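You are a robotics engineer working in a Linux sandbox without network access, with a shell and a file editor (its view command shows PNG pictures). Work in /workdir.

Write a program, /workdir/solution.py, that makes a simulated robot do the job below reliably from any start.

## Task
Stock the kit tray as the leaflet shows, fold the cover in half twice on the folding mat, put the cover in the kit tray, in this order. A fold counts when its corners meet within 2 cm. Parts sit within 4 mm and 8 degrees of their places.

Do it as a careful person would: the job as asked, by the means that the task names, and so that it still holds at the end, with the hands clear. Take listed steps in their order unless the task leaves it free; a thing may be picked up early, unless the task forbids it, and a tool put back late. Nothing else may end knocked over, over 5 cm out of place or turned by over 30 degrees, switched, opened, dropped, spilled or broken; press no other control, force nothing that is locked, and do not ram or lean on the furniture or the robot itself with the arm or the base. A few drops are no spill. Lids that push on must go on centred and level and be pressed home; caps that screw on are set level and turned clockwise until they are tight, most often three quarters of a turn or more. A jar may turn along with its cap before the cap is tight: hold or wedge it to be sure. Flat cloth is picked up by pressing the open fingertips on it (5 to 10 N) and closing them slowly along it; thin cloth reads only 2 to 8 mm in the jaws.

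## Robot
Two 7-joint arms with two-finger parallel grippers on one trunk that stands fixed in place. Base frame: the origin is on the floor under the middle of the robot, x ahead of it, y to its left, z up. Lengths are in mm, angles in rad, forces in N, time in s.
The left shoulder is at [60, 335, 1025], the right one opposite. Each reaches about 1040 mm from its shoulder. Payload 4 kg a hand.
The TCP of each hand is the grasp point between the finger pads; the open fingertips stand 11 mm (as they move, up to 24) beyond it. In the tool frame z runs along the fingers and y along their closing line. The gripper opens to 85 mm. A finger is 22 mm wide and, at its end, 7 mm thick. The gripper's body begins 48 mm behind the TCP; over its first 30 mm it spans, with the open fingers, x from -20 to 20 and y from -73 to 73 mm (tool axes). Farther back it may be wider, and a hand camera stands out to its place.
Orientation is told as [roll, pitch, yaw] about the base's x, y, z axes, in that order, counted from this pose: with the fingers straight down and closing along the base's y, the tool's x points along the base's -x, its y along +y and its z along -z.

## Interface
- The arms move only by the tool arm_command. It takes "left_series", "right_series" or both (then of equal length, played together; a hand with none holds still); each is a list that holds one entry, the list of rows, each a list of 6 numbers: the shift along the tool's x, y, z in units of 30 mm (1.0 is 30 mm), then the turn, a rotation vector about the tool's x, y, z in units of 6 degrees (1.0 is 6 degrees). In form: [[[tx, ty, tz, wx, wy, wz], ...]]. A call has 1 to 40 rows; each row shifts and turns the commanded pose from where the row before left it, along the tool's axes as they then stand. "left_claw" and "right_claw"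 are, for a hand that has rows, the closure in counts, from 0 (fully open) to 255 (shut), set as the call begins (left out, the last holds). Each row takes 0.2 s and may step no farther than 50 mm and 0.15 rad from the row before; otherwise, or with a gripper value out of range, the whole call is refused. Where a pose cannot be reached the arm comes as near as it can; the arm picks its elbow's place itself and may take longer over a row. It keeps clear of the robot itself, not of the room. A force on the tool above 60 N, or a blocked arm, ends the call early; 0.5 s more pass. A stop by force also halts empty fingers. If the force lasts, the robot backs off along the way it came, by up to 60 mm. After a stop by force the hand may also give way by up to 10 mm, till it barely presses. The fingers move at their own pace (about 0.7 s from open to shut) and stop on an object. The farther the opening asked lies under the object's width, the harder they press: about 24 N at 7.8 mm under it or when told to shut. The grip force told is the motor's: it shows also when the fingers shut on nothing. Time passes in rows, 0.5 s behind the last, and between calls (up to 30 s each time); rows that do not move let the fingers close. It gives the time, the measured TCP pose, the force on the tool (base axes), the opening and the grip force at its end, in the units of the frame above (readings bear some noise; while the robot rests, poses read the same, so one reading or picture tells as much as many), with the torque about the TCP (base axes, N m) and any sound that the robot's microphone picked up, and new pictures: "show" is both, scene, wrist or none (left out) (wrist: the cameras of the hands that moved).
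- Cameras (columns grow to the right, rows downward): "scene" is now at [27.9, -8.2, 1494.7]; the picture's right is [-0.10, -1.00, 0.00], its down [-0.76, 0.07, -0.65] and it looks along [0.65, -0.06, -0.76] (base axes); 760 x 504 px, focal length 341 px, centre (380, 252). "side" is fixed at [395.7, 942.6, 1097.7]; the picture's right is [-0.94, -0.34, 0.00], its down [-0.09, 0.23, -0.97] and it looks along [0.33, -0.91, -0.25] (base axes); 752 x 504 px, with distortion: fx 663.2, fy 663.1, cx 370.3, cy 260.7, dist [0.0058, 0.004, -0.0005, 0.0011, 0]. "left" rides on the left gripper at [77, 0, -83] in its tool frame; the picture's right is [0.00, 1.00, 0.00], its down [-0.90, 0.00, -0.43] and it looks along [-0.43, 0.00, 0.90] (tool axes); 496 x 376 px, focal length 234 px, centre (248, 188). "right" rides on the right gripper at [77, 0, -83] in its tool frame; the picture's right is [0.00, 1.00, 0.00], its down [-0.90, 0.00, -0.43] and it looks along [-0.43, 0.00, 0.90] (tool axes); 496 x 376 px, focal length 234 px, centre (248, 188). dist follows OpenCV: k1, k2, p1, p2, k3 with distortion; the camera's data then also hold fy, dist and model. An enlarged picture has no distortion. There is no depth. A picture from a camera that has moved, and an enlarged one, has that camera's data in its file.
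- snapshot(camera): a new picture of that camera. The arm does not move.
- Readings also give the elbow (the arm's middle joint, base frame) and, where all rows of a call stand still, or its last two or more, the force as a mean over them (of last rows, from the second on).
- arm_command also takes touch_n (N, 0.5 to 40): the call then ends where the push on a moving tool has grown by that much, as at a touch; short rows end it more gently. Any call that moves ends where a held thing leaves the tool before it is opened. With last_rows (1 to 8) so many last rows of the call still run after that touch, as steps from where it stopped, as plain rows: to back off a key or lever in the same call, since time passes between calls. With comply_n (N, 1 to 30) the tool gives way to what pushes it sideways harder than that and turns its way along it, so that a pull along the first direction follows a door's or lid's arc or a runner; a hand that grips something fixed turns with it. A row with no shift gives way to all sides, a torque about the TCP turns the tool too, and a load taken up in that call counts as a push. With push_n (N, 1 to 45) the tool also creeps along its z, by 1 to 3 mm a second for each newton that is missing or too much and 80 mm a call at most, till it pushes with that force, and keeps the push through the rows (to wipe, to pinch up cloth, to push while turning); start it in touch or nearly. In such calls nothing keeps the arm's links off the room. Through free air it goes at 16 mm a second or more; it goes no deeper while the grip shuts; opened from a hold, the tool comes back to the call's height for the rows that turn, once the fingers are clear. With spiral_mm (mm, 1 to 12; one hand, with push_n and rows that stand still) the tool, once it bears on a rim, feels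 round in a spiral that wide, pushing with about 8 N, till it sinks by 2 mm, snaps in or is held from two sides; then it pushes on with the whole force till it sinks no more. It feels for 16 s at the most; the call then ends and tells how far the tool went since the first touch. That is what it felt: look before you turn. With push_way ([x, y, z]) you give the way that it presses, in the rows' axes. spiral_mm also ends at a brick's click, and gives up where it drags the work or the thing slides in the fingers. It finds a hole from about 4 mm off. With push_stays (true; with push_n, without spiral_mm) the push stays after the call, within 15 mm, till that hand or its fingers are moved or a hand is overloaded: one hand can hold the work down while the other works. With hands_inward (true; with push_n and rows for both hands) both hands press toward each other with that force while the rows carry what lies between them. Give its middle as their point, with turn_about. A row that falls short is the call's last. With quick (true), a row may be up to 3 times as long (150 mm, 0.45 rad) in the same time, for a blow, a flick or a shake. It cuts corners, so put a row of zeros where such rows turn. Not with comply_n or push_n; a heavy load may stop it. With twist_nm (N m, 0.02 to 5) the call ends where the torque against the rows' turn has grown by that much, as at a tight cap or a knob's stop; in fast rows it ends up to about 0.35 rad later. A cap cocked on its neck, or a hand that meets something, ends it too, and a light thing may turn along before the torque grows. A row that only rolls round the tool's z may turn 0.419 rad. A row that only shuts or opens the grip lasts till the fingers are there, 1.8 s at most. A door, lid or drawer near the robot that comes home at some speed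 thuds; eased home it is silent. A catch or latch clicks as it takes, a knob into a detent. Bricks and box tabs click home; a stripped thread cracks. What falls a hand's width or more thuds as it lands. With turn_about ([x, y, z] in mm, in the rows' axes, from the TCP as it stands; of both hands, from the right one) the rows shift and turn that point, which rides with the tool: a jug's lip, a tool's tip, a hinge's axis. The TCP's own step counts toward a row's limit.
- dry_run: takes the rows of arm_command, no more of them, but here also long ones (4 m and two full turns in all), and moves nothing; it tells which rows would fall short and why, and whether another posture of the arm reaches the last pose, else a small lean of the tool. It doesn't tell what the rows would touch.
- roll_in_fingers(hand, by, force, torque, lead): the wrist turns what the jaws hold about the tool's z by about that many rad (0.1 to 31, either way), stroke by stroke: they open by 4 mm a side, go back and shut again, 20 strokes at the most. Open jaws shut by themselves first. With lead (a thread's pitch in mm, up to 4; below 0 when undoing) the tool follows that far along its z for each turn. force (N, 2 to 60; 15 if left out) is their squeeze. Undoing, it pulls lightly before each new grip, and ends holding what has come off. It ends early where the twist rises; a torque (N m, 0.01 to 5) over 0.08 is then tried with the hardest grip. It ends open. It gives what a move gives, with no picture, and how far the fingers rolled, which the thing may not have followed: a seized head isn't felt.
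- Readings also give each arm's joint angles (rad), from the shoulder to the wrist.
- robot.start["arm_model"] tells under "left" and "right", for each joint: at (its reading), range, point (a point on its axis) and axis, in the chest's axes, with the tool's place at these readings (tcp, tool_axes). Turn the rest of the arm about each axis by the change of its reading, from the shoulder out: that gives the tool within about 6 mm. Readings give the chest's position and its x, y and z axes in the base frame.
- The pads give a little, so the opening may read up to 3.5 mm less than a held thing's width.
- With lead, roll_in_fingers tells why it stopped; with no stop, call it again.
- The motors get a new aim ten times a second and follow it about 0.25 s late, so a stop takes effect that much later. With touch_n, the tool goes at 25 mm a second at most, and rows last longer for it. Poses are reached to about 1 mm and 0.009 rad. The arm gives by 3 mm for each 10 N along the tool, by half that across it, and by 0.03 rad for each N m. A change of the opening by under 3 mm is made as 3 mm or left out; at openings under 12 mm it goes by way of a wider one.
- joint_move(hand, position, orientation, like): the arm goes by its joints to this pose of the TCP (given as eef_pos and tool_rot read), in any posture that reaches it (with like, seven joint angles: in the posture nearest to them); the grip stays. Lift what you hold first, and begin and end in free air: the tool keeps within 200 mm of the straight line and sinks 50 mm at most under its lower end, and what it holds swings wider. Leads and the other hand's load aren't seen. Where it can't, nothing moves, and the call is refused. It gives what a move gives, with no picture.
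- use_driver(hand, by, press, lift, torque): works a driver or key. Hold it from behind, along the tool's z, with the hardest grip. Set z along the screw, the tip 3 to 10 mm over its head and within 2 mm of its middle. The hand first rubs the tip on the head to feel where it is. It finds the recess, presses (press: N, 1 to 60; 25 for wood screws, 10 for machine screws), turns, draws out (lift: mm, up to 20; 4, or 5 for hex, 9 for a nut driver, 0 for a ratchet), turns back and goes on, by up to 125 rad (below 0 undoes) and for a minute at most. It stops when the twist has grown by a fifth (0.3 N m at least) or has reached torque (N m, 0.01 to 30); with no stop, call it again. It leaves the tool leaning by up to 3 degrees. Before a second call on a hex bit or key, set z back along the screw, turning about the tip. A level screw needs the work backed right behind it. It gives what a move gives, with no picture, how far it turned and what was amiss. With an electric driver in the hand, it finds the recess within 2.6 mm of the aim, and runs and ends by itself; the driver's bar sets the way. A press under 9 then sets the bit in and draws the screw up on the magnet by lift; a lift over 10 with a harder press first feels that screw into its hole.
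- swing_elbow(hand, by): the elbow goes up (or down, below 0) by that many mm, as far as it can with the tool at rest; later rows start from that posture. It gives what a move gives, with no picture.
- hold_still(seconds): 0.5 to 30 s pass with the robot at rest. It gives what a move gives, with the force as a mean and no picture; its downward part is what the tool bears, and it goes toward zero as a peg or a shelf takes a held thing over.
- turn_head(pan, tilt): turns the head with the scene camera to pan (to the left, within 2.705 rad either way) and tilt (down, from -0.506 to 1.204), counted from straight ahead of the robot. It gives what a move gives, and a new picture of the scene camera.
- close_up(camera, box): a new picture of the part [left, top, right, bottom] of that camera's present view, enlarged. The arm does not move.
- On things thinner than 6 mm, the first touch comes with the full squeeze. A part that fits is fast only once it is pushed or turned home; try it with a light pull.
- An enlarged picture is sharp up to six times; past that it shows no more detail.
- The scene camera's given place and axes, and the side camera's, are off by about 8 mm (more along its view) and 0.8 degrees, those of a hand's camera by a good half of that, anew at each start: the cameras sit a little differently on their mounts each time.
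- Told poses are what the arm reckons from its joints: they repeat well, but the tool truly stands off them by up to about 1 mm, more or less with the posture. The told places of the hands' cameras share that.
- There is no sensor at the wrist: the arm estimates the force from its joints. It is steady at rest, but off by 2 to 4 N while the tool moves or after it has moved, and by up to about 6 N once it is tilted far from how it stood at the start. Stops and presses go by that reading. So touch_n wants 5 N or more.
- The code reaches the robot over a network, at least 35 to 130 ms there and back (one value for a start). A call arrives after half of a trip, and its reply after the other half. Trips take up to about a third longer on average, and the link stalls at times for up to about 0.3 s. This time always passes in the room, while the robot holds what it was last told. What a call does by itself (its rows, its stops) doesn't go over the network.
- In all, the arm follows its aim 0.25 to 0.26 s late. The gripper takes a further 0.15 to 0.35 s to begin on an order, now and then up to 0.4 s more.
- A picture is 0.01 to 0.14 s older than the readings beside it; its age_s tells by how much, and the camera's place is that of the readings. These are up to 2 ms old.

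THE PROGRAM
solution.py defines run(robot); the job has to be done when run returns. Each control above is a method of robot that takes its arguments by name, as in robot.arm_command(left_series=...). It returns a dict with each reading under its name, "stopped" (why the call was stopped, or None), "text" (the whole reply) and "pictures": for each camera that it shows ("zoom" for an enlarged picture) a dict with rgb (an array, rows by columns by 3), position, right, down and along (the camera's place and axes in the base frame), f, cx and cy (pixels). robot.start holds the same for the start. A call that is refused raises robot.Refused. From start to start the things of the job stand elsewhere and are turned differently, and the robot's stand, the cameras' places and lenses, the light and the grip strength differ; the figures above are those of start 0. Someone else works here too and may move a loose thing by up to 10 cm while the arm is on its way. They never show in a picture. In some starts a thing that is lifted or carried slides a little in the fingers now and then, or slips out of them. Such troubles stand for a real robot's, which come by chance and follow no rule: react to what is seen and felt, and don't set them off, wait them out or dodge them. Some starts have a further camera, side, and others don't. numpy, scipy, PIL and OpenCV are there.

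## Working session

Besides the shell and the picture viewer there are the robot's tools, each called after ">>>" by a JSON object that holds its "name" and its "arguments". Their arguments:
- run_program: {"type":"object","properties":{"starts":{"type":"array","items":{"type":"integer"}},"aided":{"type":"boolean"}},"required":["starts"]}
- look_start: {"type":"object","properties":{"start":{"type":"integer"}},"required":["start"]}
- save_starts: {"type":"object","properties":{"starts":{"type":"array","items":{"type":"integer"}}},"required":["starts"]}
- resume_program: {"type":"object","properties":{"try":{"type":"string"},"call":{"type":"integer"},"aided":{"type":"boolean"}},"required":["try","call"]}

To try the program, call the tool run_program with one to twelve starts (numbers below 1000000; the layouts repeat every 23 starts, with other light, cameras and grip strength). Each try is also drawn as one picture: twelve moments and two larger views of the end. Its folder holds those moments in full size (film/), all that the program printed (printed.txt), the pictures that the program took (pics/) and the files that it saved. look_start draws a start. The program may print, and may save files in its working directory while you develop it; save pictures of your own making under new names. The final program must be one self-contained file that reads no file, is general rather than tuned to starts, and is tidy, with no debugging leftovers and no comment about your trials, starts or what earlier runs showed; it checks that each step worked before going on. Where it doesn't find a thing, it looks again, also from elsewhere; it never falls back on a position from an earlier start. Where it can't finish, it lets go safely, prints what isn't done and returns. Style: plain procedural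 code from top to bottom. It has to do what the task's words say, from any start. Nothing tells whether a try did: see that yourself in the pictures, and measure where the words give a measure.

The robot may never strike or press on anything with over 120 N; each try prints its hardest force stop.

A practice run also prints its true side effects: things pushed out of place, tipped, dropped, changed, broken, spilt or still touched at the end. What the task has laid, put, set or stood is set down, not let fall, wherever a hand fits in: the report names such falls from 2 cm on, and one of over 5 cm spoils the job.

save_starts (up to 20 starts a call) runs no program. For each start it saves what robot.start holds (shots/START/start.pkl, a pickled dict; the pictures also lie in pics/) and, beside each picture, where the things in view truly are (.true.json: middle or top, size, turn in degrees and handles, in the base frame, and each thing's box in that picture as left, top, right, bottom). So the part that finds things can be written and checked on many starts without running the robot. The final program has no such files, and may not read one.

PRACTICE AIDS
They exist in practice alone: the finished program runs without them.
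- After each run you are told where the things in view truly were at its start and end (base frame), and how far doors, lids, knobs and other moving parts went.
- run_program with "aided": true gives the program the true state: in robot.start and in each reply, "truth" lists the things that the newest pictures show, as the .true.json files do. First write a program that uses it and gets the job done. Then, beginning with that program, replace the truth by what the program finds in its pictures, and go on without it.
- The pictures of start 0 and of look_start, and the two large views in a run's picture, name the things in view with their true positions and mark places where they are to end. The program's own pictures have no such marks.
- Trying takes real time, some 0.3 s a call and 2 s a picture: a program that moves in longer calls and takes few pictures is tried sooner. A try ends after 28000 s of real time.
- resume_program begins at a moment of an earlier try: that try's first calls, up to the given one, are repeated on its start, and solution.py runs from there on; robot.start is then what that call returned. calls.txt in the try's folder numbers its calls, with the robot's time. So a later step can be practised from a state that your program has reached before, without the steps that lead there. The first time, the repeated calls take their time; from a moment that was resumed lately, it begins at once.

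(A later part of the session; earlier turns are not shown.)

```bash
cd /workdir; cat dev/head.py dev/motion.py dev/main.py dev/dbg.py
```

```text
"""Stock the kit tray, spread the cover, fold it twice and lay it in the tray.

Lengths are in mm, angles in rad. A hand pose is [x, y, z, yaw, lean_x, lean_y], where the lean
points the way in which the fingers tip out of the vertical. A frame on the table is [x, y, yaw].
"""
from itertools import product

import cv2
import numpy as np
from scipy.ndimage import minimum_filter1d
from scipy.optimize import least_squares
from scipy.spatial.transform import Rotation

UP = np.array([0.0, 0.0, 1.0])
HAND_DOWN = np.diag([-1.0, 1.0, -1.0])
SHOULDER = {"left": np.array([60.0, 335.0, 1025.0]), "right": np.array([60.0, -335.0, 1025.0])}
UPPER_ARM, FOREARM, WRIST_TO_TCP = 421.0, 314.4, 309.5
HAND_CAMERA = np.array([77.0, 0.0, -83.0])
EASY_JOINTS = [0.0, 0.25, 0.0, 1.75, 0.0, 1.15, 0.0]
WORKSPACE = (300, -950), (1350, 800)
HANDS, CAMERAS = ("left", "right"), ("left", "right", "scene")

MAT_SIZE, MAT_TOP = np.array([420.0, 500.0]), 2.0
TRAY_SIZE, TRAY_RIM, TRAY_FLOOR = np.array([320.0, 290.0]), 27.2, 4.0
BAY, PEG_ROW, PEG_TOP, HOLE = 40.0, -118.0, 49.5, 6.0
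BAY_SIZE, BOX_LENGTH = np.array([232.0, 282.0]), 70.0
# The tray's walls, ribs and pegs in its own frame: centre x and y, half sizes, height over the table.
TRAY_BLOCKS = np.array([(x, 0, 2, 145, TRAY_RIM) for x in (-158, -78, 158)] + [(0, y, 160, 2, TRAY_RIM) for y in (-143, 143)]
                       + [(PEG_ROW, y, 38, 1.5, 18) for y in (-126, -90)] + [(PEG_ROW, y, 4, 4, PEG_TOP) for y in (108, 36, -36)])
# Width across the jaws, height, and height of the fingertips over the part's foot when it is held.
PARTS = {"spool": (37.0, 66.0, 36.0), "coil": (50.0, 24.0, 9.0), "reel": (50.0, 25.0, 9.0), "box": (30.0, 45.0, 24.0)}
# The leaflet's steps: part, its place along the row of pegs, and its foot's height over the tray's floor.
KIT = [("spool", 108.0, 0.0), ("coil", 36.0, 0.0), ("reel", -36.0, 0.0),
       ("coil", 36.0, 24.0), ("reel", -36.0, 25.0), ("box", -108.0, 0.0)]
COVER_SIZE = np.array([348.0, 414.0])
# How far the jaws open to pinch cloth from above and to clamp it from the side, and the hand's lean for the clamp.
PINCH, CLAMP, CLAMP_LEAN = 36.0, 56.0, 1.2
CHANCE = np.random.default_rng(1)

now = {}
room = {}


def vec(*values):
    return np.array(values, float)


def norm(v):
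    return float(np.linalg.norm(v))


def unit(v):
    return np.asarray(v, float) / max(norm(v), 1e-9)


def heading(angle):
    return vec(np.cos(angle), np.sin(angle))


def bearing(v):
    return float(np.arctan2(v[1], v[0]))


def wrap(angle, period=2 * np.pi):
    return (angle + period / 2) % period - period / 2


def turn(rotvec):
    return cv2.Rodrigues(np.array(rotvec, float))[0]


def axes(pose):
    return turn([pose[5], -pose[4], 0]) @ turn([0, 0, pose[3]]) @ HAND_DOWN


def home_yaw(hand):
    return np.pi if hand == "left" else -np.pi


def measured(hand):
    return (np.array(now[hand + "_eef_pos"], float),
            Rotation.from_euler("xyz", now[hand + "_tool_rot"]).as_matrix() @ HAND_DOWN)


def here(hand):
    place, frame = measured(hand)
    lean = unit(frame[:2, 2]) * np.arccos(np.clip(-frame[2, 2], -1, 1))
    upright = turn([-lean[1], lean[0], 0]) @ frame
    last = now.get(hand + "_yaw", home_yaw(hand) - np.sign(home_yaw(hand)) * now[hand + "_joint angles"][6])
    return np.r_[place, last + wrap(bearing(-upright[:, 0]) - last), lean]


def opening(hand):
    return now[hand + "_gripper_width"]


def tip_length(width):
    return np.sqrt(57.7 ** 2 - (width / 2 - 5.2) ** 2) - 33.0


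def counts(width):
    return int(np.clip(round(255 * (1 - width / 85.0)), 0, 255))


def yaw_for(hand, closing):
    return home_yaw(hand) + wrap(closing - np.pi / 2 - home_yaw(hand), np.pi)


def forearm_way(hand, wrist):
    span, along = norm(wrist - SHOULDER[hand]), unit(wrist - SHOULDER[hand])
    at_wrist = np.arccos(np.clip((span ** 2 + FOREARM ** 2 - UPPER_ARM ** 2) / (2 * span * FOREARM), -1, 1))
    return np.cos(at_wrist) * along - np.sin(at_wrist) * unit(UP - along[2] * along)


def within_reach(hand, pose):
    fingers = axes(pose)[:, 2]
    wrist = pose[:3] - WRIST_TO_TCP * fingers
    return 300 < norm(wrist - SHOULDER[hand]) < 722 and forearm_way(hand, wrist) @ fingers > np.cos(1.8)


def reaching(hand, place, yaw, way=None, least=0.0, most=1.4, tip=0.0):
    """The least leaning pose that brings the point this far beyond the TCP to the place, or None."""
    outward = unit((place - SHOULDER[hand])[:2])
    way = outward if way is None else way * np.copysign(1, way @ outward)
    for lean in np.arange(least, most, 0.02):
        pose = np.r_[place, yaw, lean * way]
        pose[:3] -= tip * axes(pose)[:, 2]
        if within_reach(hand, pose):
            return pose
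    return None


def arm_frames(hand, joints):
    model = room["arm_model"][hand]
    frame, shift, points, lines = np.eye(3), np.array(now["chest position"], float), [], []
    for point, axis, change in zip(np.array(model["point"]), model["axis"], joints - np.array(model["at"])):
        points.append(frame @ point + shift)
        lines.append(frame @ axis)
        step = turn(unit(axis) * change)
        shift, frame = shift + frame @ (point - step @ point), frame @ step
    return frame @ model["tcp"] + shift, frame @ np.transpose(model["tool_axes"]), np.array(points), np.array(lines)


def follow(hand, joints, pose):
    for _ in range(3):
        place, frame, points, lines = arm_frames(hand, joints)
        error = np.r_[(pose[:3] - place) / 1000, Rotation.from_matrix(axes(pose) @ frame.T).as_rotvec()]
        jacobian = np.r_[np.cross(lines, place - points).T / 1000, lines.T]
        joints = joints + jacobian.T @ np.linalg.solve(jacobian @ jacobian.T + 1e-4 * np.eye(6), error)
    return joints


def elbow_sag(hand, joints):
    points = arm_frames(hand, joints)[2]
    along = unit(points[5] - points[1])
    elbow = points[3] - points[1]
    elbow -= (elbow @ along) * along
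    return (unit(UP - along[2] * along) * norm(elbow) - elbow)[2], points[3]


def rows_before_elbow_strays(hand, path, raised):
    joints = np.array(now[hand + "_joint angles"], float)
    most = max(110, raised * (elbow_sag(hand, joints)[0] + 70))
    for done, pose in enumerate(path):
        joints = follow(hand, joints, pose)
        sag, elbow = elbow_sag(hand, joints)
        if sag > most or (sag > 8 and elbow[1] < room["wall"] + 120):
            return done
    return len(path)


def note(reply):
    now.update(reply)
    now.update({hand + "_yaw": here(hand)[3] for hand in HANDS})
    return reply


def rows_along(start, path):
    place, frame, rows = start[:3], axes(start), []
    for pose in path:
        spin = Rotation.from_matrix(frame.T @ axes(pose)).as_rotvec()
        rows.append(np.r_[frame.T @ (pose[:3] - place) / 30, np.degrees(spin) / 6].tolist())
        place, frame = pose[:3], axes(pose)
    return rows


def move(robot, goals, step=42.0, rest=0, grip=None, **options):
    goals = {hand: np.atleast_2d(poses) for hand, poses in goals.items()}
    paths = {hand: [here(hand)] for hand in goals}
    for leg in range(max(len(poses) for poses in goals.values())):
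        changes = {hand: poses[min(leg, len(poses) - 1)] - paths[hand][-1] for hand, poses in goals.items()}
        count = 1 + int(max(max(norm(c[:3]) / step, (abs(c[3]) + norm(c[4:])) / 0.135) for c in changes.values()))
        for hand, change in changes.items():
            paths[hand] += list(paths[hand][-1] + np.outer(np.arange(1, count + 1) / count, change))
    paths = {hand: path[1:] + [path[-1]] * rest for hand, path in paths.items()}
    options.update({hand + "_claw": counts(width) for hand, width in (grip or {}).items()})
    raised = False
    while True:
        clear = {hand: rows_before_elbow_strays(hand, path[:40], raised) for hand, path in paths.items()}
        left = len(next(iter(paths.values())))
        count = min(clear.values())
        if not raised and count < min(left, 40):
            for hand in paths:
                if clear[hand] < min(left, 40) and elbow_sag(hand, now[hand + "_joint angles"])[0] > 3:
                    note(robot.swing_elbow(hand=hand, by=300))
            raised = True
            continue
        count = max(min([count] + [sum(abs(pose[3] - here(hand)[3]) < 2.9 for pose in path) for hand, path in paths.items()]), 1)
        series = {hand + "_series": [rows_along(here(hand), path[:count])] for hand, path in paths.items()}
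        if note(robot.arm_command(**series, **options))["stopped"]:
            return False
        if any(norm(here(hand)[:3] - path[count - 1][:3]) > 15 or abs(here(hand)[3] - path[count - 1][3]) > 0.15
               for hand, path in paths.items()):
            return False
        if count == left:
            return True
        paths, raised = {hand: path[count:] for hand, path in paths.items()}, False


def stay(robot, hands, rows, grip=None, **options):
    options.update({hand + "_claw": counts(width) for hand, width in (grip or {}).items()})
    return note(robot.arm_command(**{hand + "_series": [[[0.0] * 6] * rows] for hand in hands}, **options))


def shifted(pose, x=0.0, y=0.0, z=0.0):
    return pose + vec(x, y, z, 0, 0, 0)


def stand_down(robot):
    """Let go of whatever is still held, and take the hands clear."""
    if room["held"]:
        empty_hand(robot)
    give_up_hold(robot)
    park(robot)


def run(robot):
    robot = Spy(robot)
    begin(robot)
    steps = [(survey, "finding the things"), (stock_tray, "stocking the kit tray"), (pack_cover, "folding the cover and putting it in the tray")]
    for index, (step, _) in enumerate(steps):
        try:
            step(robot)
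            LOG('ROOM', {k: v for k, v in room.items() if k not in ('arm_model', 'scene')})
        except (RuntimeError, robot.Refused) as trouble:
            LOG('C not done', trouble)
            print("Not done: %s; %s." % (", ".join(name for _, name in steps[index:]), trouble))
            break
    if "mat" in room:
        stand_down(robot)
    C(robot, 'final', 'none')


import time as _time, pickle as _pickle, json as _json
np.set_printoptions(precision=2, suppress=True, linewidth=220)
_D = {'n': 0, 'truth': {}}
def LOG(*a):
    with open('log.txt', 'a') as f: print(*a, file=f)
def cover():
    return _D['truth'].get('cover')
class Spy:
    def __init__(s, robot):
        s._r = robot; s.start = robot.start; s.Refused = robot.Refused
        for t in robot.start.get('truth') or []: _D['truth'][t['name']] = t
    def __getattr__(s, name):
        def call(**kw):
            _D['n'] += 1
            r = getattr(s._r, name)(**kw)
            hs = [h for h in ('left', 'right') if h + '_series' in kw or kw.get('hand') == h]
            o = {k: (round(v, 2) if isinstance(v, float) else v) for k, v in kw.items() if not k.endswith('_series') and k != 'push_way'}
            n = [len(kw[k][0]) for k in kw if k.endswith('_series')][:1]
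            (hs or name == 'close_up') and LOG('#%d' % _D['n'], r.get('t', ''), name[:5], *n, *['%s=%s' % a for a in o.items()], *['|%s %s r%s F%s w%s e%d' % (h[0], r[h + '_eef_pos'], np.round(r[h + '_tool_rot'], 2).tolist(), r[h + '_force'], r[h + '_gripper_width'], r[h + '_elbow'][1]) for h in hs if h + '_eef_pos' in r])
            if hs:
                for l in r['text'].split('\n'):
                    if not l.startswith(('t:', 'left_', 'right_', 'chest', 'head', 'left joints', 'right joints')): LOG('   !', l)
            for t in r.get('truth') or []: _D['truth'][t['name']] = t
            _D['all'] = r.get('truth')
            if room.get('held') and r.get('truth'):
                pl, fr = measured('right')
                for t in r['truth']:
                    if t['name'].endswith(room['held']['kind']) and norm(np.array(t['centre']) - pl) < 70: LOG('      inhand', fr.T @ (np.array(t['centre']) - pl), t['centre'], 'tilt', t.get('tilt'))
            c = cover()
            if c and c['own_corners'] != _D.get('lastc'):
                _D['lastc'] = c['own_corners']
                LOG('      cover', np.array(c['own_corners']).astype(int).tolist(), c['lies_open'], c['top_z'])
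            if r.get('pictures'):
                with open('calls.jsonl', 'a') as f:
                    print(_json.dumps({'n': _D['n'], 'cams': list(r['pictures']), 'truth': r.get('truth'), 'tag': _D.get('tag'), 'now': {k: v for k, v in {**now, **r}.items() if k.startswith(('left_', 'right_'))}}), file=f)
            return r
        return call
def TAG(*a):
    _D['tag'] = ' '.join(map(str, a)); LOG('==', *a)
def SHOW(robot, *hands):
    for h in hands: robot.snapshot(camera=h)
P = dict(inset=26, left=0.5, right=-4, slack=0, up=2, roll=1.45, bite=57, lay=('low', 0))
def C(robot, tag, *cams):
    for c in cams:
        if c == 't': zoom_on(robot, 'scene', room['scene'], at_level([room['tray'][:2] + d for d in ((-130, -170), (-130, 400), (180, 400), (180, -170))], 742))
        elif c != 'none': SHOW(robot, c)
    if not cams: zoom_on(robot, 'scene', room['scene'], at_level([room['mat'][:2] + d for d in ((-300, -330), (-300, 260), (220, 260), (220, -330))], 742))
    if not cover(): return True
    o = np.array(cover()['own_corners'])
    D = np.linalg.norm(o[:, None] - o, axis=-1)[np.triu_indices(4, 1)]
    LOG('C', tag, '#%d' % _D['n'], round(opening('left'), 1), round(opening('right'), 1), o.astype(int).tolist(), np.sort(D).astype(int).tolist())
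    return True

def MARK():
    if cover():
        o = np.array(cover()['own_corners']); _D['idx'] = [int(np.argmax((o - o.mean(0))[:, :2] @ w)) for w in ((-1, -1), (1, -1), (1, 1), (-1, 1))]
def DELTA(tag):
    if cover() and 'idx' in _D:
        o = np.array(cover()['own_corners'])[_D['idx']]
        LOG('C delta', tag, 'acw' if (_D['idx'][1] - _D['idx'][0]) % 4 == 1 else 'cw', 'w%.1f' % opening('right'), '%d,%d' % tuple(o[0, :2]), *['%d,%d,%d' % tuple(p - o[0]) for p in o[1:]], 'gap %.0f' % np.linalg.norm(o[:, None] - o, axis=-1).max())
```

```bash
cd /workdir; cat dev/cloth.py
```

```text
def mat_top():
    return room["table"] + MAT_TOP


def is_cover(rgb):
    glare = rgb[..., 0] > 225
    return (tint(rgb, 0, 2) > 0.2 - 0.1 * glare) & (tint(rgb, 1, 2) > 0.14 - 0.05 * glare) & (abs(tint(rgb, 0, 1) - 0.09) < 0.19)


def cover_outline(picture, low, high):
    """The cover's outline on the mat's level, anticlockwise with a point every 2 mm, or None."""
    grid = lattice(low, high, 1.0)
    yellow = np.uint8(is_cover(cv2.blur(plan_view(picture, grid, mat_top() + 1.5), (3, 3))))
    contours = cv2.findContours(cv2.morphologyEx(yellow, cv2.MORPH_OPEN, np.ones((3, 3))), cv2.RETR_EXTERNAL, cv2.CHAIN_APPROX_NONE)[0]
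    contour = max(contours, key=cv2.contourArea, default=None)
    if contour is None or cv2.contourArea(contour) < 1500:
        return None
    points = grid[contour[:, 0, 1], contour[:, 0, 0]]
    points = sum(np.roll(points, shift, axis=0) for shift in range(-2, 3)) / 5
    points = points[::1 if cv2.contourArea(np.float32(points), oriented=True) > 0 else -1]
    run = np.r_[0, np.cumsum(np.linalg.norm(np.diff(points, axis=0), axis=1))]
    return np.column_stack([np.interp(np.arange(0, run[-1], 2.0), run, values) for values in points.T])


def area(outline):
    return cv2.contourArea(np.float32(outline))


def cross(a, b):
    return a[..., 0] * b[..., 1] - a[..., 1] * b[..., 0]


def tips_of(outline):
    """The outline's pointed places: where they are, their two legs, and how far they are from a crisp right angle."""
    angles, tips = 0, []
    for span in (20, 10):
        back, ahead = np.roll(outline, span, axis=0) - outline, np.roll(outline, -span, axis=0) - outline
        angles = angles + np.arctan2(cross(ahead, back), (ahead * back).sum(1)) % (2 * np.pi) / 2
    for index in np.flatnonzero((angles < 2.45) & (angles == minimum_filter1d(angles, 25, mode="wrap"))):
        legs, middles, bend = [], [], 0.0
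        for side in (-1, 1):
            points = outline[(index + side * np.arange(4, 26)) % len(outline)]
            way, across = np.linalg.svd(points - points.mean(0))[2]
            legs.append(way * np.sign(way @ (points[-1] - points[0])))
            middles.append(points.mean(0))
            bend += np.std(points @ across)
        apex = middles[0] + legs[0] * cross(middles[1] - middles[0], legs[1]) / (cross(legs[0], legs[1]) + 1e-9)
        blunt = norm(apex - outline[index])
        flaw = bend / 3 + max(blunt - 2, 0) / 8 + abs(np.arccos(legs[0] @ legs[1]) - np.pi / 2) / 0.5
        tips.append(dict(place=apex if blunt < 5 else outline[index], legs=legs, flaw=min(flaw, 3),
                         outward=-unit(unit(back[index]) + unit(ahead[index]))))
    return tips


def look_at_mat(robot, spare=40):
    """An enlarged picture of the mat and this much around it, and the low and high corner of that region."""
    low, high = room["mat"][:2] - MAT_SIZE / 2 - spare, room["mat"][:2] + MAT_SIZE / 2 + spare + 30
    return zoom_on(robot, "scene", room["scene"], at_level([low, high, (low[0], high[1]), (high[0], low[1])], mat_top())), low, high


def view_cover(robot):
    """The cover's outline as the scene camera shows it, looking wider if it is not wholly on the mat."""
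    for spare in (40, 250):
        picture, low, high = look_at_mat(robot, spare)
        outline = cover_outline(picture, low, high)
        if outline is not None and (spare > 40 or (outline.min(0) > low + 3).all() and (outline.max(0) < high - 4).all()):
            return outline
    raise RuntimeError("the cover was not found")


def park(robot):
    """Take both hands out of the scene camera's view, and unwind a wrist that has flipped over."""
    arrived = move(robot, {hand: parked(hand) for hand in HANDS}, grip={hand: PINCH for hand in HANDS})
    for hand in HANDS:
        if now[hand + "_joint angles"][5] < 0 or not arrived:
            note(robot.joint_move(hand=hand, position=parked(hand)[:3].tolist(), orientation=[0, 0, np.pi], like=EASY_JOINTS))
            now[hand + "_yaw"] = home_yaw(hand)


def see_cover(robot):
    park(robot)
    return view_cover(robot)


def corners_of(outline):
    """Near right, far right, far left and near left corner of the four straight sides that fit the outline best."""
    centre, _, degrees = cv2.minAreaRect(np.float32(outline))
    local = base_to_local(np.r_[centre, wrap(np.radians(degrees), np.pi / 2)], outline)
    ends, lines = [np.argmax(local @ way) for way in ((-1, -1), (1, -1), (1, 1), (-1, 1))], []
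    for first, last in zip(ends, np.roll(ends, -1)):
        points = outline[(first + np.int32(np.linspace(0.12, 0.88, 40) * ((last - first) % len(outline)))) % len(outline)]
        lines.append(cv2.fitLine(np.float32(points), cv2.DIST_L1, 0, 0.01, 0.01).reshape(2, 2))
    return np.array([point + way * cross(other - point, along) / (cross(way, along) + 1e-9)
                     for (way, point), (along, other) in zip(lines, np.roll(lines, 1, axis=0))], float)


def sides_of(corners):
    """Lengths of the right, far, left and near side."""
    return np.linalg.norm(np.roll(corners, -1, axis=0) - corners, axis=1)


def raggedness(outline, corners):
    """How far the outline strays from the four-sided figure at most."""
    strays = [abs(cv2.pointPolygonTest(np.float32(corners), point.tolist(), True)) for point in outline[::2]]
    return max(max(strays), np.linalg.norm(corners[:, None] - outline, axis=-1).min(1).max() * 0.7)


def is_rectangle(outline, size):
    corners = corners_of(outline)
    excess = sides_of(corners).reshape(2, 2) - size
    LOG('C quad', corners.astype(int).tolist(), excess.ravel(), 'ragged %.1f' % raggedness(outline, corners))
    return raggedness(outline, corners) < 35 and np.abs(excess).max() < 30


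def is_folded(outline):
    return is_rectangle(outline, COVER_SIZE / (2, 1)) or is_rectangle(outline, COVER_SIZE / 2)


def corner_frame(corners):
    """The frame at the folded cover's near left, loose corners: x away from the robot, and y away from the cover."""
    return np.r_[corners[3], bearing(corners[2:].mean(0) - corners[:2].mean(0)) - np.pi / 2]


def pinch_pose(hand, spot, closing):
    """The pose that stands both open fingertips on the mat around the spot, or None."""
    pose = reaching(hand, at_level(spot, mat_top() + 80), yaw_for(hand, closing), heading(closing + np.pi / 2), most=0.8, tip=tip_length(PINCH))
    if pose is None:
        return None
    return shifted(pose, *unit(pose[4:]) * min(30 * norm(pose[4:]), 6), 11 * np.sin(norm(pose[4:])) - 80)


def plan_pinch(hand, place, outward, closing=None):
    """The best way to pinch a tip or an edge, with the jaws closing as nearly as may be along the given bearing."""
    plan = dict(place=place, outward=outward, cost=np.inf, pose=None)
    closing = bearing(outward) if closing is None else closing
    for change in sorted(0.2 * np.arange(-8, 9), key=abs):
        way, off = closing + change, wrap(closing + change - bearing(outward))
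        if abs(off) > 1.25 or abs(change) > plan["cost"]:
            continue
        spot = place - 9 * heading(way) + 14 * np.clip(off / 0.7, -1, 1) * heading(way + np.pi / 2)
        pose = pinch_pose(hand, spot, way)
        if pose is not None and abs(change) + 1.5 * norm(pose[4:]) < plan["cost"]:
            plan.update(cost=abs(change) + 1.5 * norm(pose[4:]), pose=pose)
    if outside(room["mat"], MAT_SIZE, place) > 0 and place[0] < room["mat"][0] - MAT_SIZE[0] / 2:
        plan["cost"] += 3
    return plan


def arms_gap(plans):
    """How far the nearer hand stays to its own side of the other arm, seen from above."""
    wrists = {hand: plan["pose"][:3] - WRIST_TO_TCP * axes(plan["pose"])[:, 2] for hand, plan in plans.items()}
    near, far = sorted(HANDS, key=lambda hand: wrists[hand][0])
    return cross(unit((wrists[far] - SHOULDER[far])[:2]), wrists[near] - SHOULDER[far]) * (1 if near == "left" else -1)


def cover_patch(picture, grid):
    """Which points of the grid show the largest piece of the cover, leaving out its dim reflections."""
    view = plan_view(picture, grid, mat_top() + 2)
    yellow = is_cover(view)
    if yellow.any():
        yellow &= view[..., 1] > 0.45 * np.percentile(view[yellow, 1], 75)
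    count, labels, stats, _ = cv2.connectedComponentsWithStats(cv2.morphologyEx(np.uint8(yellow), cv2.MORPH_OPEN, np.ones((3, 3))))
    return labels == 1 + np.argmax(stats[1:, 4]) if count > 1 else labels > 0


def edge_near(picture, place, outward):
    """The cover's outermost point near the place, or None if the cover does not end there."""
    grid = lattice(place - 42, place + 42.5, 1.0)
    points = grid[cover_patch(picture, grid) & (np.linalg.norm(grid - place, axis=-1) < 42)] - place
    if len(points) < 50:
        return None
    best = points[np.argmax(points @ outward - 0.3 * abs(cross(points, outward)))]
    return place + best if norm(best) < 36 else None


def grips_cloth(hand):
    return 0.7 < opening(hand) < 20


def pressing(hand, force):
    return dict(push_n=float(force + np.clip(now[hand + "_force"][2], -2, 4)), push_way=(measured(hand)[1].T @ -UP).tolist())


def press_and_close(robot, hand, force=8):
    press = pressing(hand, force)
    stay(robot, [hand], 7, **press)
    stay(robot, [hand], 4, grip={hand: 0}, **press)
    return opening(hand) > 1.2


def pinch_flat(robot, hand, pose, least=8):
    """Pinch up the top layer with both fingertips on the cloth."""
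    for force in (least, least + 2):
        if not move(robot, {hand: [shifted(pose, z=30), shifted(pose, z=8)]}, grip={hand: PINCH}):
            return False
        if press_and_close(robot, hand, force):
            return True
        move(robot, {hand: shifted(here(hand), z=6)}, rest=2, grip={hand: PINCH})
    return False


def pinch_top(robot, hand, frame, spot):
    """Lightly pinch up the folded cover's top layer at this spot of the frame."""
    pose = pinch_pose(hand, local_to_base(frame, spot), frame[2] + np.pi / 2)
    return pose is not None and move(robot, {hand: shifted(pose, z=80)}, grip={hand: PINCH}) and pinch_flat(robot, hand, pose, 6.5)


def pinch_once(robot, hand, plan, attempt):
    found = edge_near(snap(robot, hand), plan["place"], plan["outward"])
    LOG('edge', hand, plan["place"], found)
    if found is None:
        return None
    pose = shifted(plan["pose"], *(found - plan["place"] - 7 * attempt * plan["outward"]))
    if not move(robot, {hand: [shifted(pose, z=30), shifted(pose, z=6)]}):
        return None
    return press_and_close(robot, hand, 8 + attempt)


def pinch(robot, plans):
    """Look at each spot from close by, press the open fingertips on it and close them. True if each hand holds."""
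    if any(plan["pose"] is None for plan in plans.values()):
        return False
    if not move(robot, {hand: shifted(plan["pose"], z=90) for hand, plan in plans.items()}, rest=2,
                grip={hand: PINCH for hand in plans}):
        return False
    for hand, plan in plans.items():
        for attempt in range(3):
            holds = pinch_once(robot, hand, plan, attempt)
            if holds:
                break
            if holds is None or attempt == 2:
                return False
            move(robot, {hand: shifted(here(hand), z=6)}, rest=2, grip={hand: PINCH})
            move(robot, {hand: shifted(plan["pose"], z=90)}, rest=2)
    return True


def held_at(hand, place, height, yaw):
    """The pose that holds the pinched cloth this high over the mat."""
    return reaching(hand, at_level(place, mat_top() + height), yaw, tip=tip_length(0))


def pinch_point(hand):
    place, tool = measured(hand)
    return place + tip_length(0) * tool[:, 2]


def carry_cloth(robot, routes, **options):
    """Move the pinches along (x, y, height, yaw) routes; True if that worked and the cloth is still held."""
    goals = {hand: [held_at(hand, point[:2], *point[2:]) for point in route] for hand, route in routes.items()}
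    if any(pose is None for poses in goals.values() for pose in poses):
        LOG('no reach', routes)
        return False
    return move(robot, goals, **options) and all(grips_cloth(hand) for hand in routes)


def lay_down(robot, places, stroke, height):
    """Lower the pinches to their places, let go, and stroke the ends that were held flat."""
    def skimming(hand, place):
        pose = held_at(hand, place, 15, here(hand)[3])
        return shifted(pose, z=mat_top() + height - hand_points(pose, 24)[:, 2].min())

    if not (move(robot, {hand: skimming(hand, place) for hand, place in places.items()}, step=10) and all(map(grips_cloth, places))):
        return False
    LOG('laid', [pinch_point(hand) for hand in places])
    stay(robot, places, 3, grip={hand: 24 for hand in places})
    move(robot, {hand: skimming(hand, place + stroke) for hand, place in places.items()}, step=10)
    move(robot, {hand: held_at(hand, place + stroke, 90, here(hand)[3]) for hand, place in places.items()})
    return True


def give_up_hold(robot):
    """Bring down whatever the hands still hold of the cover, over the mat, and let go."""
    holding = list(filter(grips_cloth, HANDS))
    for hand in sorted(HANDS, key=lambda name: (name in holding, name == "left")):
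        point, yaw = pinch_point(hand), here(hand)[3]
        if holding and hand == holding[0] and (point[2] > mat_top() + 80 or outside(room["mat"], MAT_SIZE, point) > 40):
            x, y = room["mat"][:2] - vec(50, 30)
            carry_cloth(robot, {hand: [(*point[:2], 350, yaw), (x, y - 60, 480, yaw), (x, y - 60, 400, yaw), (x, y + 60, 30, yaw)]})
        stay(robot, [hand], 3, grip={hand: PINCH})
        carry_cloth(robot, {hand: [(*pinch_point(hand)[:2], max(120, pinch_point(hand)[2] - mat_top()), yaw)]})
        move(robot, {hand: parked(hand)})


def take_up(robot, outline):
    """Pinch the cover with the left hand: by its top layer if it is folded, else by a tip that looks like a corner."""
    if is_folded(outline) and pinch_top(robot, "left", corner_frame(corners_of(outline)), (55, -55)):
        return True
    middle = outline.mean(0)
    tips = tips_of(outline) + [dict(place=point, outward=unit(point - middle), flaw=4) for point in outline[::40]]
    plans = [plan_pinch("left", tip["place"], tip["outward"]) for tip in tips]
    costs = [plan["cost"] + tip["flaw"] + 1.5 * max(tip["outward"] @ unit(middle), 0) * (tip["flaw"] > 1) for plan, tip in zip(plans, tips)]
    return pinch(robot, {"left": plans[np.argmin(costs + 1.5 * CHANCE.random(len(costs)))]})


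def trail_out(robot):
    """Hang the cover from the left hand and trail it over the mat; its last tip is a corner, which the right hand takes."""
    x, y = room["mat"][0] - 60, min(room["mat"][1] - 220, 10)
    if not carry_cloth(robot, {"left": [(*pinch_point("left")[:2], 150, here("left")[3]), (x, y + 40, 560, np.pi)]}, rest=4):
        return False
    route = [(x, y + dy, height, np.pi) for dy, height in ((-10, 520), (130, 400), (340, 200), (500, 70))]
    if not carry_cloth(robot, {"left": route}, step=35):
        return False
    outline, held = view_cover(robot), pinch_point("left")[:2]
    end = outline[np.argmax(np.linalg.norm(outline - held, axis=1))]
    tips = [tip for tip in tips_of(outline) if norm(tip["place"] - held) > norm(end - held) - 20]
    tip = min(tips, key=lambda tip: tip["flaw"], default=dict(place=end, outward=unit(end - held)))
    return pinch(robot, {"right": plan_pinch("right", tip["place"], tip["outward"])})


def edge_doubt(first, second, last):
    """How unlike the two ends of a long edge these tips look, given the two places that were held last."""
    line, span = second["place"] - first["place"], norm(last[0] - last[1]) if last else 0
    known = [any(norm(tip["place"] - point) < 60 for point in last) for tip in (first, second)]
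    flaws = [tip["flaw"] + min(3 * min(norm(leg - way) for leg in tip["legs"]), 2)
             for tip, way in ((first, unit(line)), (second, -unit(line)))]
    fit = (abs(norm(line) - COVER_SIZE + 6) / 20 + (3.2 if span < 340 and last else 1.8, 0)).min()
    if span > 465 and any(known):
        fit, flaws = np.clip((span / 2 + 30 - abs(line[1])) / 12, 0, 5), [first["flaw"], second["flaw"]]
    if all(known) or line[1] > 100 or not 300 < norm(line) < 470:
        return np.inf
    return fit + sum(min(flaw, 1.5) if was else flaw for flaw, was in zip(flaws, known))


def take_edge(robot, outline, last):
    """Pinch the two tips that look most like the ends of one edge, but not the two that were held last."""
    tips, best = tips_of(outline), (8.5, None)
    options = [(edge_doubt(first, second, last), first, second) for first in tips for second in tips]
    for cost, first, second in sorted(options, key=lambda option: option[0])[:6]:
        plans, across = {}, bearing(second["place"] - first["place"]) + np.pi / 2
        for hand, tip in zip(HANDS, (first, second)):
            off = np.clip(wrap(across - bearing(tip["outward"]), np.pi), -0.9, 0.9)
            plans[hand] = plan_pinch(hand, tip["place"], tip["outward"], bearing(tip["outward"]) + off)
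            cost += plans[hand]["cost"] / 2
        if cost < best[0] and arms_gap(plans) > 145:
            best = cost, plans
    LOG('tips', [(np.int32(t["place"]).tolist(), round(float(t["flaw"]), 1)) for t in tips], 'best', round(best[0], 1), [p["place"] for p in (best[1] or {}).values()])
    return best[1] is not None and pinch(robot, best[1])


def lay_out(robot, square):
    """Draw the cover taut between the hands and drag it up over the table's near edge onto the mat.

    Held by a short side, it is laid askew, so that a long side can be taken next.
    """
    points = {hand: pinch_point(hand)[:2] for hand in HANDS}
    line = points["left"] - points["right"]
    yaws = {hand: here(hand)[3] + wrap(np.pi / 2 - bearing(line)) for hand in HANDS}
    yaws = {hand: yaw + square * wrap(np.pi / 2 - yaw, np.pi) for hand, yaw in yaws.items()}
    yaws = {hand: home_yaw(hand) + np.clip(yaw - home_yaw(hand), -2.2, 2.2) for hand, yaw in yaws.items()}
    lane = vec(room["edge"] + 19, min(room["mat"][1] - 30, 215), 0)

    def abreast(width, *points):
        return {hand: [(*local_to_base(lane, (x, side * width / 2)), height, yaws[hand] + lane[2]) for x, height in points]
                for hand, side in zip(HANDS, (1, -1))}

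    routes = {hand: [(*points[hand] - side * 10 * unit(line), 110, here(hand)[3])] + route
              for (hand, route), side in zip(abreast(max(norm(line) - 25, 200), (60, 420)).items(), (1, -1))}
    if not carry_cloth(robot, routes, rest=2):
        return None
    carry_cloth(robot, abreast(535, (60, 420)), step=3, touch_n=5)
    width = norm(pinch_point("left") - pinch_point("right")) - 12
    LOG('width', width)
    if not all(map(grips_cloth, HANDS)):
        return None
    front, far = -110, 338
    if 280 < width < 340:
        lane, front, far = vec(room["edge"] + 78, min(room["mat"][1] + 145, 295), -0.38), -215, 401
    elif width > 430:
        lane[1] += 25
    places = {hand: vec(*route[0][:2]) for hand, route in abreast(width, (far, 0)).items()}
    carry_cloth(robot, abreast(width, (front, 420), (front, 110), (far - 130, 60), (far - 25, 28)), step=35)
    return list(places.values()) if all(map(grips_cloth, HANDS)) and lay_down(robot, places, 36 * heading(lane[2]), 5) else None


def lies_flat(outline):
    corners = corners_of(outline)
    excess = sides_of(corners).reshape(2, 2) - COVER_SIZE
    LOG('quad', corners.astype(int).tolist(), excess.ravel(), 'ragged %.1f' % raggedness(outline, corners))
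    return (raggedness(outline, corners) < 20 and -18 < excess.min() and excess.max() < 28
            and corners[:, 0].min() > room["edge"] and abs(bearing(corners[1] - corners[0])) < 0.2)


def spread_cover(robot):
    """Open the cover until it lies flat on the mat, with a long side toward the robot; gives its corners."""
    last, doubt = None, 0
    for attempt in range(18):
        TAG('spread', attempt)
        outline = see_cover(robot)
        if lies_flat(outline):
            return corners_of(outline)
        share = area(outline) / COVER_SIZE.prod()
        doubt += 1 if share > 0.75 else 3
        LOG('share %.2f' % share, doubt)
        if share > 0.43 and doubt < 9 and not is_folded(outline) and take_edge(robot, outline, last or []):
            last = lay_out(robot, True)
        elif not any(map(grips_cloth, HANDS)) and take_up(robot, outline) and trail_out(robot):
            last, doubt = lay_out(robot, False), -3
        else:
            last = None
        if last is None:
            give_up_hold(robot)
    raise RuntimeError("the cover could not be spread out")
```

```bash
cd /workdir; for s in 125 126 127 128 129 130 131 132 133 134 135 136; do echo "== $s"; grep -E "^C (delta|corners|halves|again|not done)|not done" runs/053_start$s/log.txt | cut -c1-170 | head -40; done | head -330
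```

```text
== 125
C halves [4, 4]
C delta laid 0 roll 0.60 lead -0 cw w2.3 658,261 6,-3,8 -2,-4,12 -2,-19,15 gap 24
C corners [ -0.63 -16.31] [[4.0, -2.0]] way [ 4.7 14.3] est 15.1
C delta seen cw w36.5 658,261 6,-3,8 -2,-4,12 -2,-19,15 gap 24
C delta top pinch 3.2 cw w36.5 659,261 6,-5,9 -3,-8,12 4,-44,23 gap 50
C corners [ 8.04 -2.15] [[3.0, -3.0]] way [-4.7 -0.5] est 4.7
C delta seen cw w36.5 658,261 5,-1,7 -6,-4,9 4,-7,16 gap 18
C delta pinched cw w7.2 658,261 5,-2,7 -6,-4,9 2,-14,16 gap 21
C delta end cw w85.3 716,-143 1,-3,7 -8,-4,11 -6,-22,11 gap 25
C corners [  7.04 -16.46] [[16.0, -1.0], [8.0, -9.0]] way [ 4.58 11.05] est 17.3
C delta seen cw w85.3 716,-143 1,-3,7 -8,-4,11 -6,-22,11 gap 25
C delta top pinch 2.0 cw w2.0 716,-143 3,-5,9 -10,-11,9 3,-45,20 gap 49
C corners [19.19 -3.94] [[14.0, -2.0], [5.0, -11.0]] way [-9.35 -2.61] est 15.9
C delta seen cw w85.3 716,-143 2,-3,8 -10,-8,9 3,-9,14 gap 17
C again
C halves [9, 10]
C delta laid 0 roll 0.60 lead -0 acw w2.3 655,244 5,17,-4 15,3,10 4,7,19 gap 25
C corners [ 11.33 -10.61] [[7.0, -2.0], [2.0, -19.0]] way [-6.66  0.11] est 18.4
C delta seen acw w36.5 655,244 5,17,-4 15,4,10 4,7,20 gap 26
C again
C halves [5, 4]
C delta laid 0 roll 0.60 lead 13 acw w2.3 658,247 13,15,-2 3,1,10 3,7,13 gap 21
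C delta laid 1 roll 0.90 lead -15 acw w2.3 665,250 13,15,1 -7,-7,9 -9,-4,12 gap 31
C delta laid 2 roll 0.38 lead -0 acw w2.3 660,244 11,15,-2 2,6,9 1,9,12 gap 19
C corners [ 0.36 -2.47] [[13.0, 1.0]] way [12.3  3.9] est 12.9
C delta seen acw w36.5 660,244 11,15,-2 2,6,9 1,9,12 gap 19
C delta pinched acw w3.2 659,239 11,15,-1 3,4,11 -3,-1,11 gap 24
C delta end acw w85.3 724,-158 7,13,0 0,-1,11 -6,-5,12 gap 25
C corners [  3.51 -13.02] [[21.0, -0.0], [14.0, -11.0]] way [13.7   7.12] est 21.5
C delta seen acw w85.3 724,-158 7,13,0 0,-1,11 -6,-5,12 gap 25
C delta top pinch 2.3 acw w2.3 724,-158 7,12,0 0,-2,11 -6,-30,9 gap 45
C corners [  3.82 -20.18] [[20.0, -2.0], [12.0, -13.0]] way [12.13 12.85] est 24.3
C delta seen acw w85.3 724,-158 7,13,0 0,0,11 -2,-9,14 gap 28
C delta top pinch 3.2 acw w3.2 724,-158 7,13,0 0,0,11 -1,-18,12 gap 34
C corners [23.84  7.  ] [[20.0, 0.0], [8.0, -18.0]] way [-10.3  -15.74] est 29.5
C delta seen acw w84.7 724,-158 7,13,-2 0,1,11 7,16,8 gap 19
C again
C halves [5, 5]
C delta laid 0 roll 0.60 lead 0 acw w3.5 659,239 18,9,-4 -2,13,-4 4,15,5 gap 21
C corners [13.83 -9.51] [[9.0, -9.0], [2.0, -26.0]] way [-8.2  -7.97] est 19.9
== 126
C again
C not done the cover could not be spread out
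== 127
C halves [5, 4]
C delta laid 0 roll 0.60 lead -0 cw w2.3 670,209 7,5,1 -4,-3,4 -7,-20,7 gap 29
C corners [ -3.17 -24.1 ] [[3.0, -7.0]] way [ 6.5 16.7] est 17.9
C delta seen cw w36.5 670,210 7,4,1 -4,-3,4 -7,-20,7 gap 28
C delta top pinch 4.2 cw w36.5 670,209 7,4,1 -4,-9,-4 -4,-37,13 gap 44
C corners [ -6.09 -33.01] [[4.0, -7.0], [-2.0, -14.0]] way [ 7.37 22.25] est 27.8
C delta seen cw w36.5 670,210 7,4,2 -5,-7,-2 -10,-31,11 gap 40
C delta top pinch 2.7 cw w36.5 670,209 7,4,1 -3,-8,-4 4,-36,15 gap 42
C corners [ 8.35 -7.12] [[4.0, -6.0], [-2.0, -13.0]] way [-7.05 -2.23] est 11.6
C delta seen cw w36.5 670,210 6,4,1 -5,-7,-1 3,-1,16 gap 20
C delta pinched cw w3.0 669,207 7,4,1 -5,-6,-1 -3,-15,7 gap 22
C delta end cw w84.7 735,-196 3,3,2 -10,-1,-3 -13,-16,4 gap 25
C corners [  2.98 -18.43] [[6.0, -8.0]] way [ 2.9 10.5] est 10.9
C delta seen cw w84.7 735,-196 3,3,2 -10,-1,-3 -13,-16,4 gap 25
== 128
C halves [6, 6]
C delta laid 0 roll 0.60 lead -10 acw w2.4 682,145 7,16,0 -4,0,3 -3,3,4 gap 20
C delta laid 1 roll 0.22 lead 11 acw w2.4 676,138 7,15,0 5,12,3 7,15,4 gap 17
C corners [7.88 0.05] [[1.0, -16.0]] way [ -7.   -16.05] est 17.5
C delta seen acw w36.5 676,138 7,15,0 5,12,3 7,15,4 gap 17
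C delta top pinch 1.9 acw w36.5 676,138 8,15,0 6,11,4 17,3,6 gap 18
C corners [ -0.43 -15.51] [[10.0, -1.0]] way [10.1 14.7] est 17.8
C delta seen acw w36.5 676,138 7,15,0 5,13,3 0,-2,4 gap 19
C delta top pinch 1.9 acw w36.5 676,138 8,15,0 5,12,4 13,-12,5 gap 28
C corners [ 6.52 -1.53] [[9.0, -1.0], [2.0, -15.0]] way [-0.85 -6.29] est 15.9
C delta seen acw w36.5 676,138 7,15,0 5,14,2 5,12,4 gap 17
C again
C halves [4, 4]
C delta laid 0 roll 0.60 lead -13 acw w2.4 697,146 11,12,1 -10,-1,2 -9,4,2 gap 25
C delta laid 1 roll 0.13 lead 0 acw w2.4 692,138 11,14,0 -5,13,2 -4,17,2 gap 18
C corners [-2.45  2.19] [[-1.0, -2.0]] way [ 1.1 -4.3] est 4.4
C delta seen acw w36.5 692,138 11,14,0 -5,13,2 -4,16,2 gap 18
C delta pinched acw w6.1 692,134 11,14,0 -5,12,3 -6,12,4 gap 18
C delta end acw w85.1 728,-249 8,12,2 -9,7,3 -11,4,4 gap 21
C corners [0.37 1.58] [[4.0, -4.0]] way [ 3.3 -5.7] est 6.6
C delta seen acw w85.1 728,-249 8,12,2 -9,7,3 -11,4,4 gap 21
== 129
C halves [2, 3]
C delta laid 0 roll 0.60 lead -13 acw w2.4 688,145 12,17,1 -4,3,0 -8,4,5 gap 24
C delta laid 1 roll 0.14 lead -0 acw w2.4 684,136 11,17,1 4,16,1 1,18,6 gap 20
C corners [1.53 0.27] [[3.0, -4.0]] way [ 1.7 -4.1] est 4.4
C delta seen acw w36.3 684,137 11,16,1 4,15,1 1,17,6 gap 19
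C delta end acw w85.2 683,130 11,17,1 4,13,1 1,15,5 gap 20
C delta end acw w84.9 683,130 11,17,2 4,13,1 1,13,5 gap 20
C delta pinched acw w6.9 683,129 11,17,1 4,14,1 1,13,6 gap 20
C delta end acw w85.2 713,-274 6,17,1 -1,14,1 -4,8,5 gap 18
C corners [ 0.75 -6.32] [[5.0, -4.0]] way [3.9 2.3] est 4.5
C delta seen acw w85.2 713,-274 6,17,1 -1,14,1 -4,8,5 gap 18
== 130
C halves [4, 3]
C delta laid 0 roll 0.60 lead -0 cw w2.3 719,164 10,-4,8 -27,-6,6 -31,-22,6 gap 45
C again
C halves [3, 4]
C delta laid 0 roll 0.60 lead -0 cw w2.3 693,163 5,-1,4 -10,-7,1 -9,-26,8 gap 29
C corners [  3.02 -13.95] [[13.0, -0.0], [3.0, -8.0]] way [4.61 9.69] est 16.6
C delta seen cw w36.4 693,163 5,-1,4 -10,-7,1 -9,-26,8 gap 29
C delta top pinch 2.3 cw w36.4 693,163 7,-2,6 -8,-7,2 4,-39,17 gap 43
C corners [ 10.07 -11.58] [[13.0, -0.0], [3.0, -7.0]] way [-2.16  7.93] est 12.9
C delta seen cw w36.4 693,163 5,-1,4 -10,-6,2 -3,-24,13 gap 27
C delta pinched cw w6.8 692,162 6,-1,5 -9,-6,3 -3,-24,12 gap 27
C delta end cw w85.1 718,-248 3,-2,4 -11,-5,3 -6,-26,10 gap 28
C corners [  8.87 -15.67] [[7.0, -6.0]] way [-2.1  9.5] est 9.7
C delta seen cw w85.1 718,-248 3,-2,4 -11,-5,3 -6,-26,10 gap 28
== 131
C halves [4, 26]
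C again
C halves [4, 3]
C delta laid 0 roll 0.60 lead -0 acw w2.4 685,42 9,19,-7 1,6,0 -1,8,2 gap 22
C corners [  1.98 -11.88] [[12.0, -3.0]] way [10.1  9.1] est 13.6
C delta seen acw w36.5 685,42 9,19,-7 1,6,0 -1,8,2 gap 22
C delta pinched acw w3.2 685,41 9,19,-6 1,5,0 -1,-5,3 gap 28
C delta end acw w84.8 728,-353 7,17,-5 -1,3,2 -7,-11,4 gap 33
C corners [  2.07 -31.45] [[17.0, -7.0], [11.0, -21.0]] way [11.97 17.15] est 28.7
C delta seen acw w84.8 728,-353 7,17,-5 -1,3,2 -7,-11,4 gap 33
C again
C halves [3, 15]
C again
C halves [4, 1]
C delta laid 0 roll 0.60 lead 0 cw w2.4 693,60 -4,-1,7 4,-19,1 -2,-20,15 gap 25
C corners [  2.5  -30.44] [[4.0, -5.0]] way [ 1.7 25.1] est 25.2
C delta seen cw w36.5 693,60 -4,-1,7 4,-19,1 -2,-20,15 gap 25
C delta top pinch 2.7 cw w36.5 693,60 -1,-3,14 1,-25,0 -1,-38,4 gap 38
C corners [6.57 4.53] [[16.0, 9.0], [4.0, -5.0]] way [ 3.27 -2.67] est 18.7
C delta seen cw w36.5 693,60 -3,0,7 7,8,-3 6,12,12 gap 18
C again
C halves [14, 5]
C again
C halves [3, 13]
C again
C halves [3, 3]
C delta laid 0 roll 0.60 lead 28 acw w4.1 706,65 -2,0,4 -25,-32,-4 -19,-17,-5 gap 41
C delta laid 1 roll 1.32 lead -0 acw w4.1 722,76 -2,0,4 -41,-48,-10 -44,-48,-9 gap 66
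C not done the cover's corners could not be made to meet
== 132
C not done the coil could not be put into the tray
== 133
C halves [4, 3]
C delta laid 0 roll 0.60 lead 0 cw w2.4 697,163 2,0,2 -12,-5,3 -13,-21,19 gap 31
C corners [  0.29 -18.88] [[13.0, -1.0], [2.0, -6.0]] way [ 7.   15.73] est 22.1
C delta seen cw w36.3 697,163 2,0,2 -11,-4,2 -13,-20,19 gap 30
C delta top pinch 2.0 cw w36.3 697,163 2,0,2 -11,-4,4 -12,-32,18 gap 39
C corners [ 8.73 -2.75] [[2.0, -3.0]] way [-6.3 -0.1] est 6.3
C delta seen cw w36.3 697,163 2,0,2 -10,-2,0 -4,-2,23 gap 24
C delta end cw w85.1 696,161 2,1,2 -10,-1,0 -7,-10,22 gap 25
C delta pinched cw w4.4 696,161 2,1,2 -10,-1,0 -7,-14,22 gap 27
C delta end cw w85.1 722,-251 1,0,2 -10,-1,0 -10,-20,21 gap 31
C corners [  6.17 -18.79] [[5.0, -1.0]] way [-0.7 17.7] est 17.7
C delta seen cw w85.1 722,-251 1,0,2 -10,-1,0 -10,-20,21 gap 31
C delta top pinch 2.0 cw w2.0 722,-251 1,-1,2 -9,-1,0 -5,-33,20 gap 39
C corners [  7.93 -13.33] [[6.0, 2.0]] way [-1.5 15.3] est 15.4
C delta seen cw w85.1 722,-250 1,-1,2 -10,1,0 -8,-15,22 gap 28
C delta top pinch 2.4 cw w2.4 723,-251 0,-1,2 -10,0,0 -4,-21,21 gap 30
C corners [11.72  6.13] [[5.0, 0.0]] way [-6.3 -6.1] est 8.8
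C delta seen cw w85.1 723,-251 0,-1,2 -11,1,0 -6,7,23 gap 25
== 134
C halves [4, 2]
C delta laid 0 roll 0.60 lead -0 cw w3.2 691,151 -1,0,4 -8,0,4 -8,-14,4 gap 17
C corners [ -4.04 -14.3 ] [[-3.0, -4.0]] way [1.3 9.9] est 10.0
C delta seen cw w36.1 691,151 -1,0,6 -7,1,6 -8,-13,5 gap 16
C delta pinched cw w6.4 691,151 0,-1,8 -6,-3,7 -6,-18,6 gap 20
C delta end cw w85.1 740,-244 -1,0,6 -6,0,6 -8,-13,6 gap 16
C corners [  0.57 -16.64] [[5.0, -7.0]] way [4.5 9.9] est 10.9
C delta seen cw w85.1 740,-244 -1,0,6 -6,0,6 -8,-13,6 gap 16
== 135
C halves [3, 18]
C again
C halves [3, 3]
C delta laid 0 roll 0.60 lead -0 cw w2.4 665,259 3,0,1 -12,-2,2 -13,-15,4 gap 22
C corners [ -3.42 -12.91] [[-0.0, -5.0]] way [3.3 7.5] est 8.2
C delta seen cw w36.3 665,259 3,0,1 -12,-2,2 -13,-15,4 gap 22
C delta pinched cw w7.5 665,259 3,-1,1 -12,-2,3 -13,-15,5 gap 22
C delta end cw w85.2 711,-151 0,2,1 -8,-1,16 -8,-19,17 gap 28
C corners [ 15.51 -19.52] [[23.0, -8.0]] way [ 7.7 11.3] est 13.7
C delta seen cw w85.2 711,-151 0,2,1 -8,-1,16 -8,-19,17 gap 28
C delta top pinch 7.2 cw w7.2 711,-151 0,2,1 -8,-1,14 22,2,10 gap 30
C corners [26.   -5.67] [[21.0, -9.0]] way [-5.1 -3.7] est 6.3
C delta seen cw w85.2 711,-151 0,2,1 -8,0,14 3,3,10 gap 16
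== 136
C halves [3, 3]
C delta laid 0 roll 0.60 lead -0 acw w2.3 654,244 9,21,-1 0,6,2 -1,8,4 gap 23
C corners [  0.25 -11.85] [[12.0, 0.0]] way [11.7 11.9] est 16.7
C delta seen acw w36.3 654,244 9,21,-1 0,7,2 -1,9,4 gap 23
C delta top pinch 2.3 acw w36.3 656,243 7,22,-4 16,8,3 6,-1,1 gap 24
C corners [ 9.52 -5.42] [[12.0, -0.0], [5.0, -21.0]] way [-1.35 -5.25] est 21.8
C delta seen acw w36.3 655,243 8,22,-3 21,17,2 6,15,1 gap 27
C again
C halves [4, 3]
C delta laid 0 roll 0.60 lead -13 acw w2.3 653,243 9,16,1 -5,0,1 -8,3,2 gap 21
C delta laid 1 roll 0.15 lead 14 acw w2.3 649,235 8,17,-1 7,17,1 5,20,2 gap 21
C delta laid 2 roll 0.47 lead -10 acw w2.3 658,243 9,17,1 0,5,2 -3,7,3 gap 19
C delta laid 3 roll 0.10 lead 14 acw w2.3 655,236 7,18,-1 7,18,1 5,21,2 gap 22
C corners [ 7.46 -1.94] [[2.0, -23.0]] way [ -5.09 -21.5 ] est 22.1
C delta seen acw w36.3 655,236 7,18,-1 7,18,1 5,21,2 gap 22
C delta top pinch 2.3 acw w36.3 656,236 6,18,0 9,16,4 12,6,6 gap 19
C corners [  0.48 -25.98] [[11.0, -6.0], [3.0, -22.0]] way [ 6.72 11.49] est 22.3
C delta seen acw w36.3 656,237 6,17,0 7,17,4 0,-2,1 gap 20
C again
C halves [3, 4]
C delta laid 0 roll 0.60 lead -16 acw w2.3 664,245 10,17,-2 -9,1,0 -12,4,1 gap 26
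C delta laid 1 roll 0.10 lead -0 acw w2.3 657,237 9,19,-2 3,17,-1 2,20,0 gap 21
C corners [2.11 2.77] [[4.0, -1.0]] way [ 1.7 -3.3] est 3.7
C delta seen acw w36.3 657,237 9,19,-2 3,17,-1 2,20,0 gap 21
C delta pinched acw w2.3 656,229 7,20,-2 2,16,-1 -5,9,1 gap 21
C delta end acw w84.6 707,-172 3,18,-1 -2,12,5 -4,10,16 gap 20
C corners [ 8.94 -7.02] [[15.0, -1.0]] way [6.5 6.1] est 8.9
C delta seen acw w84.6 707,-172 3,18,-1 -2,12,5 -4,10,16 gap 20
```

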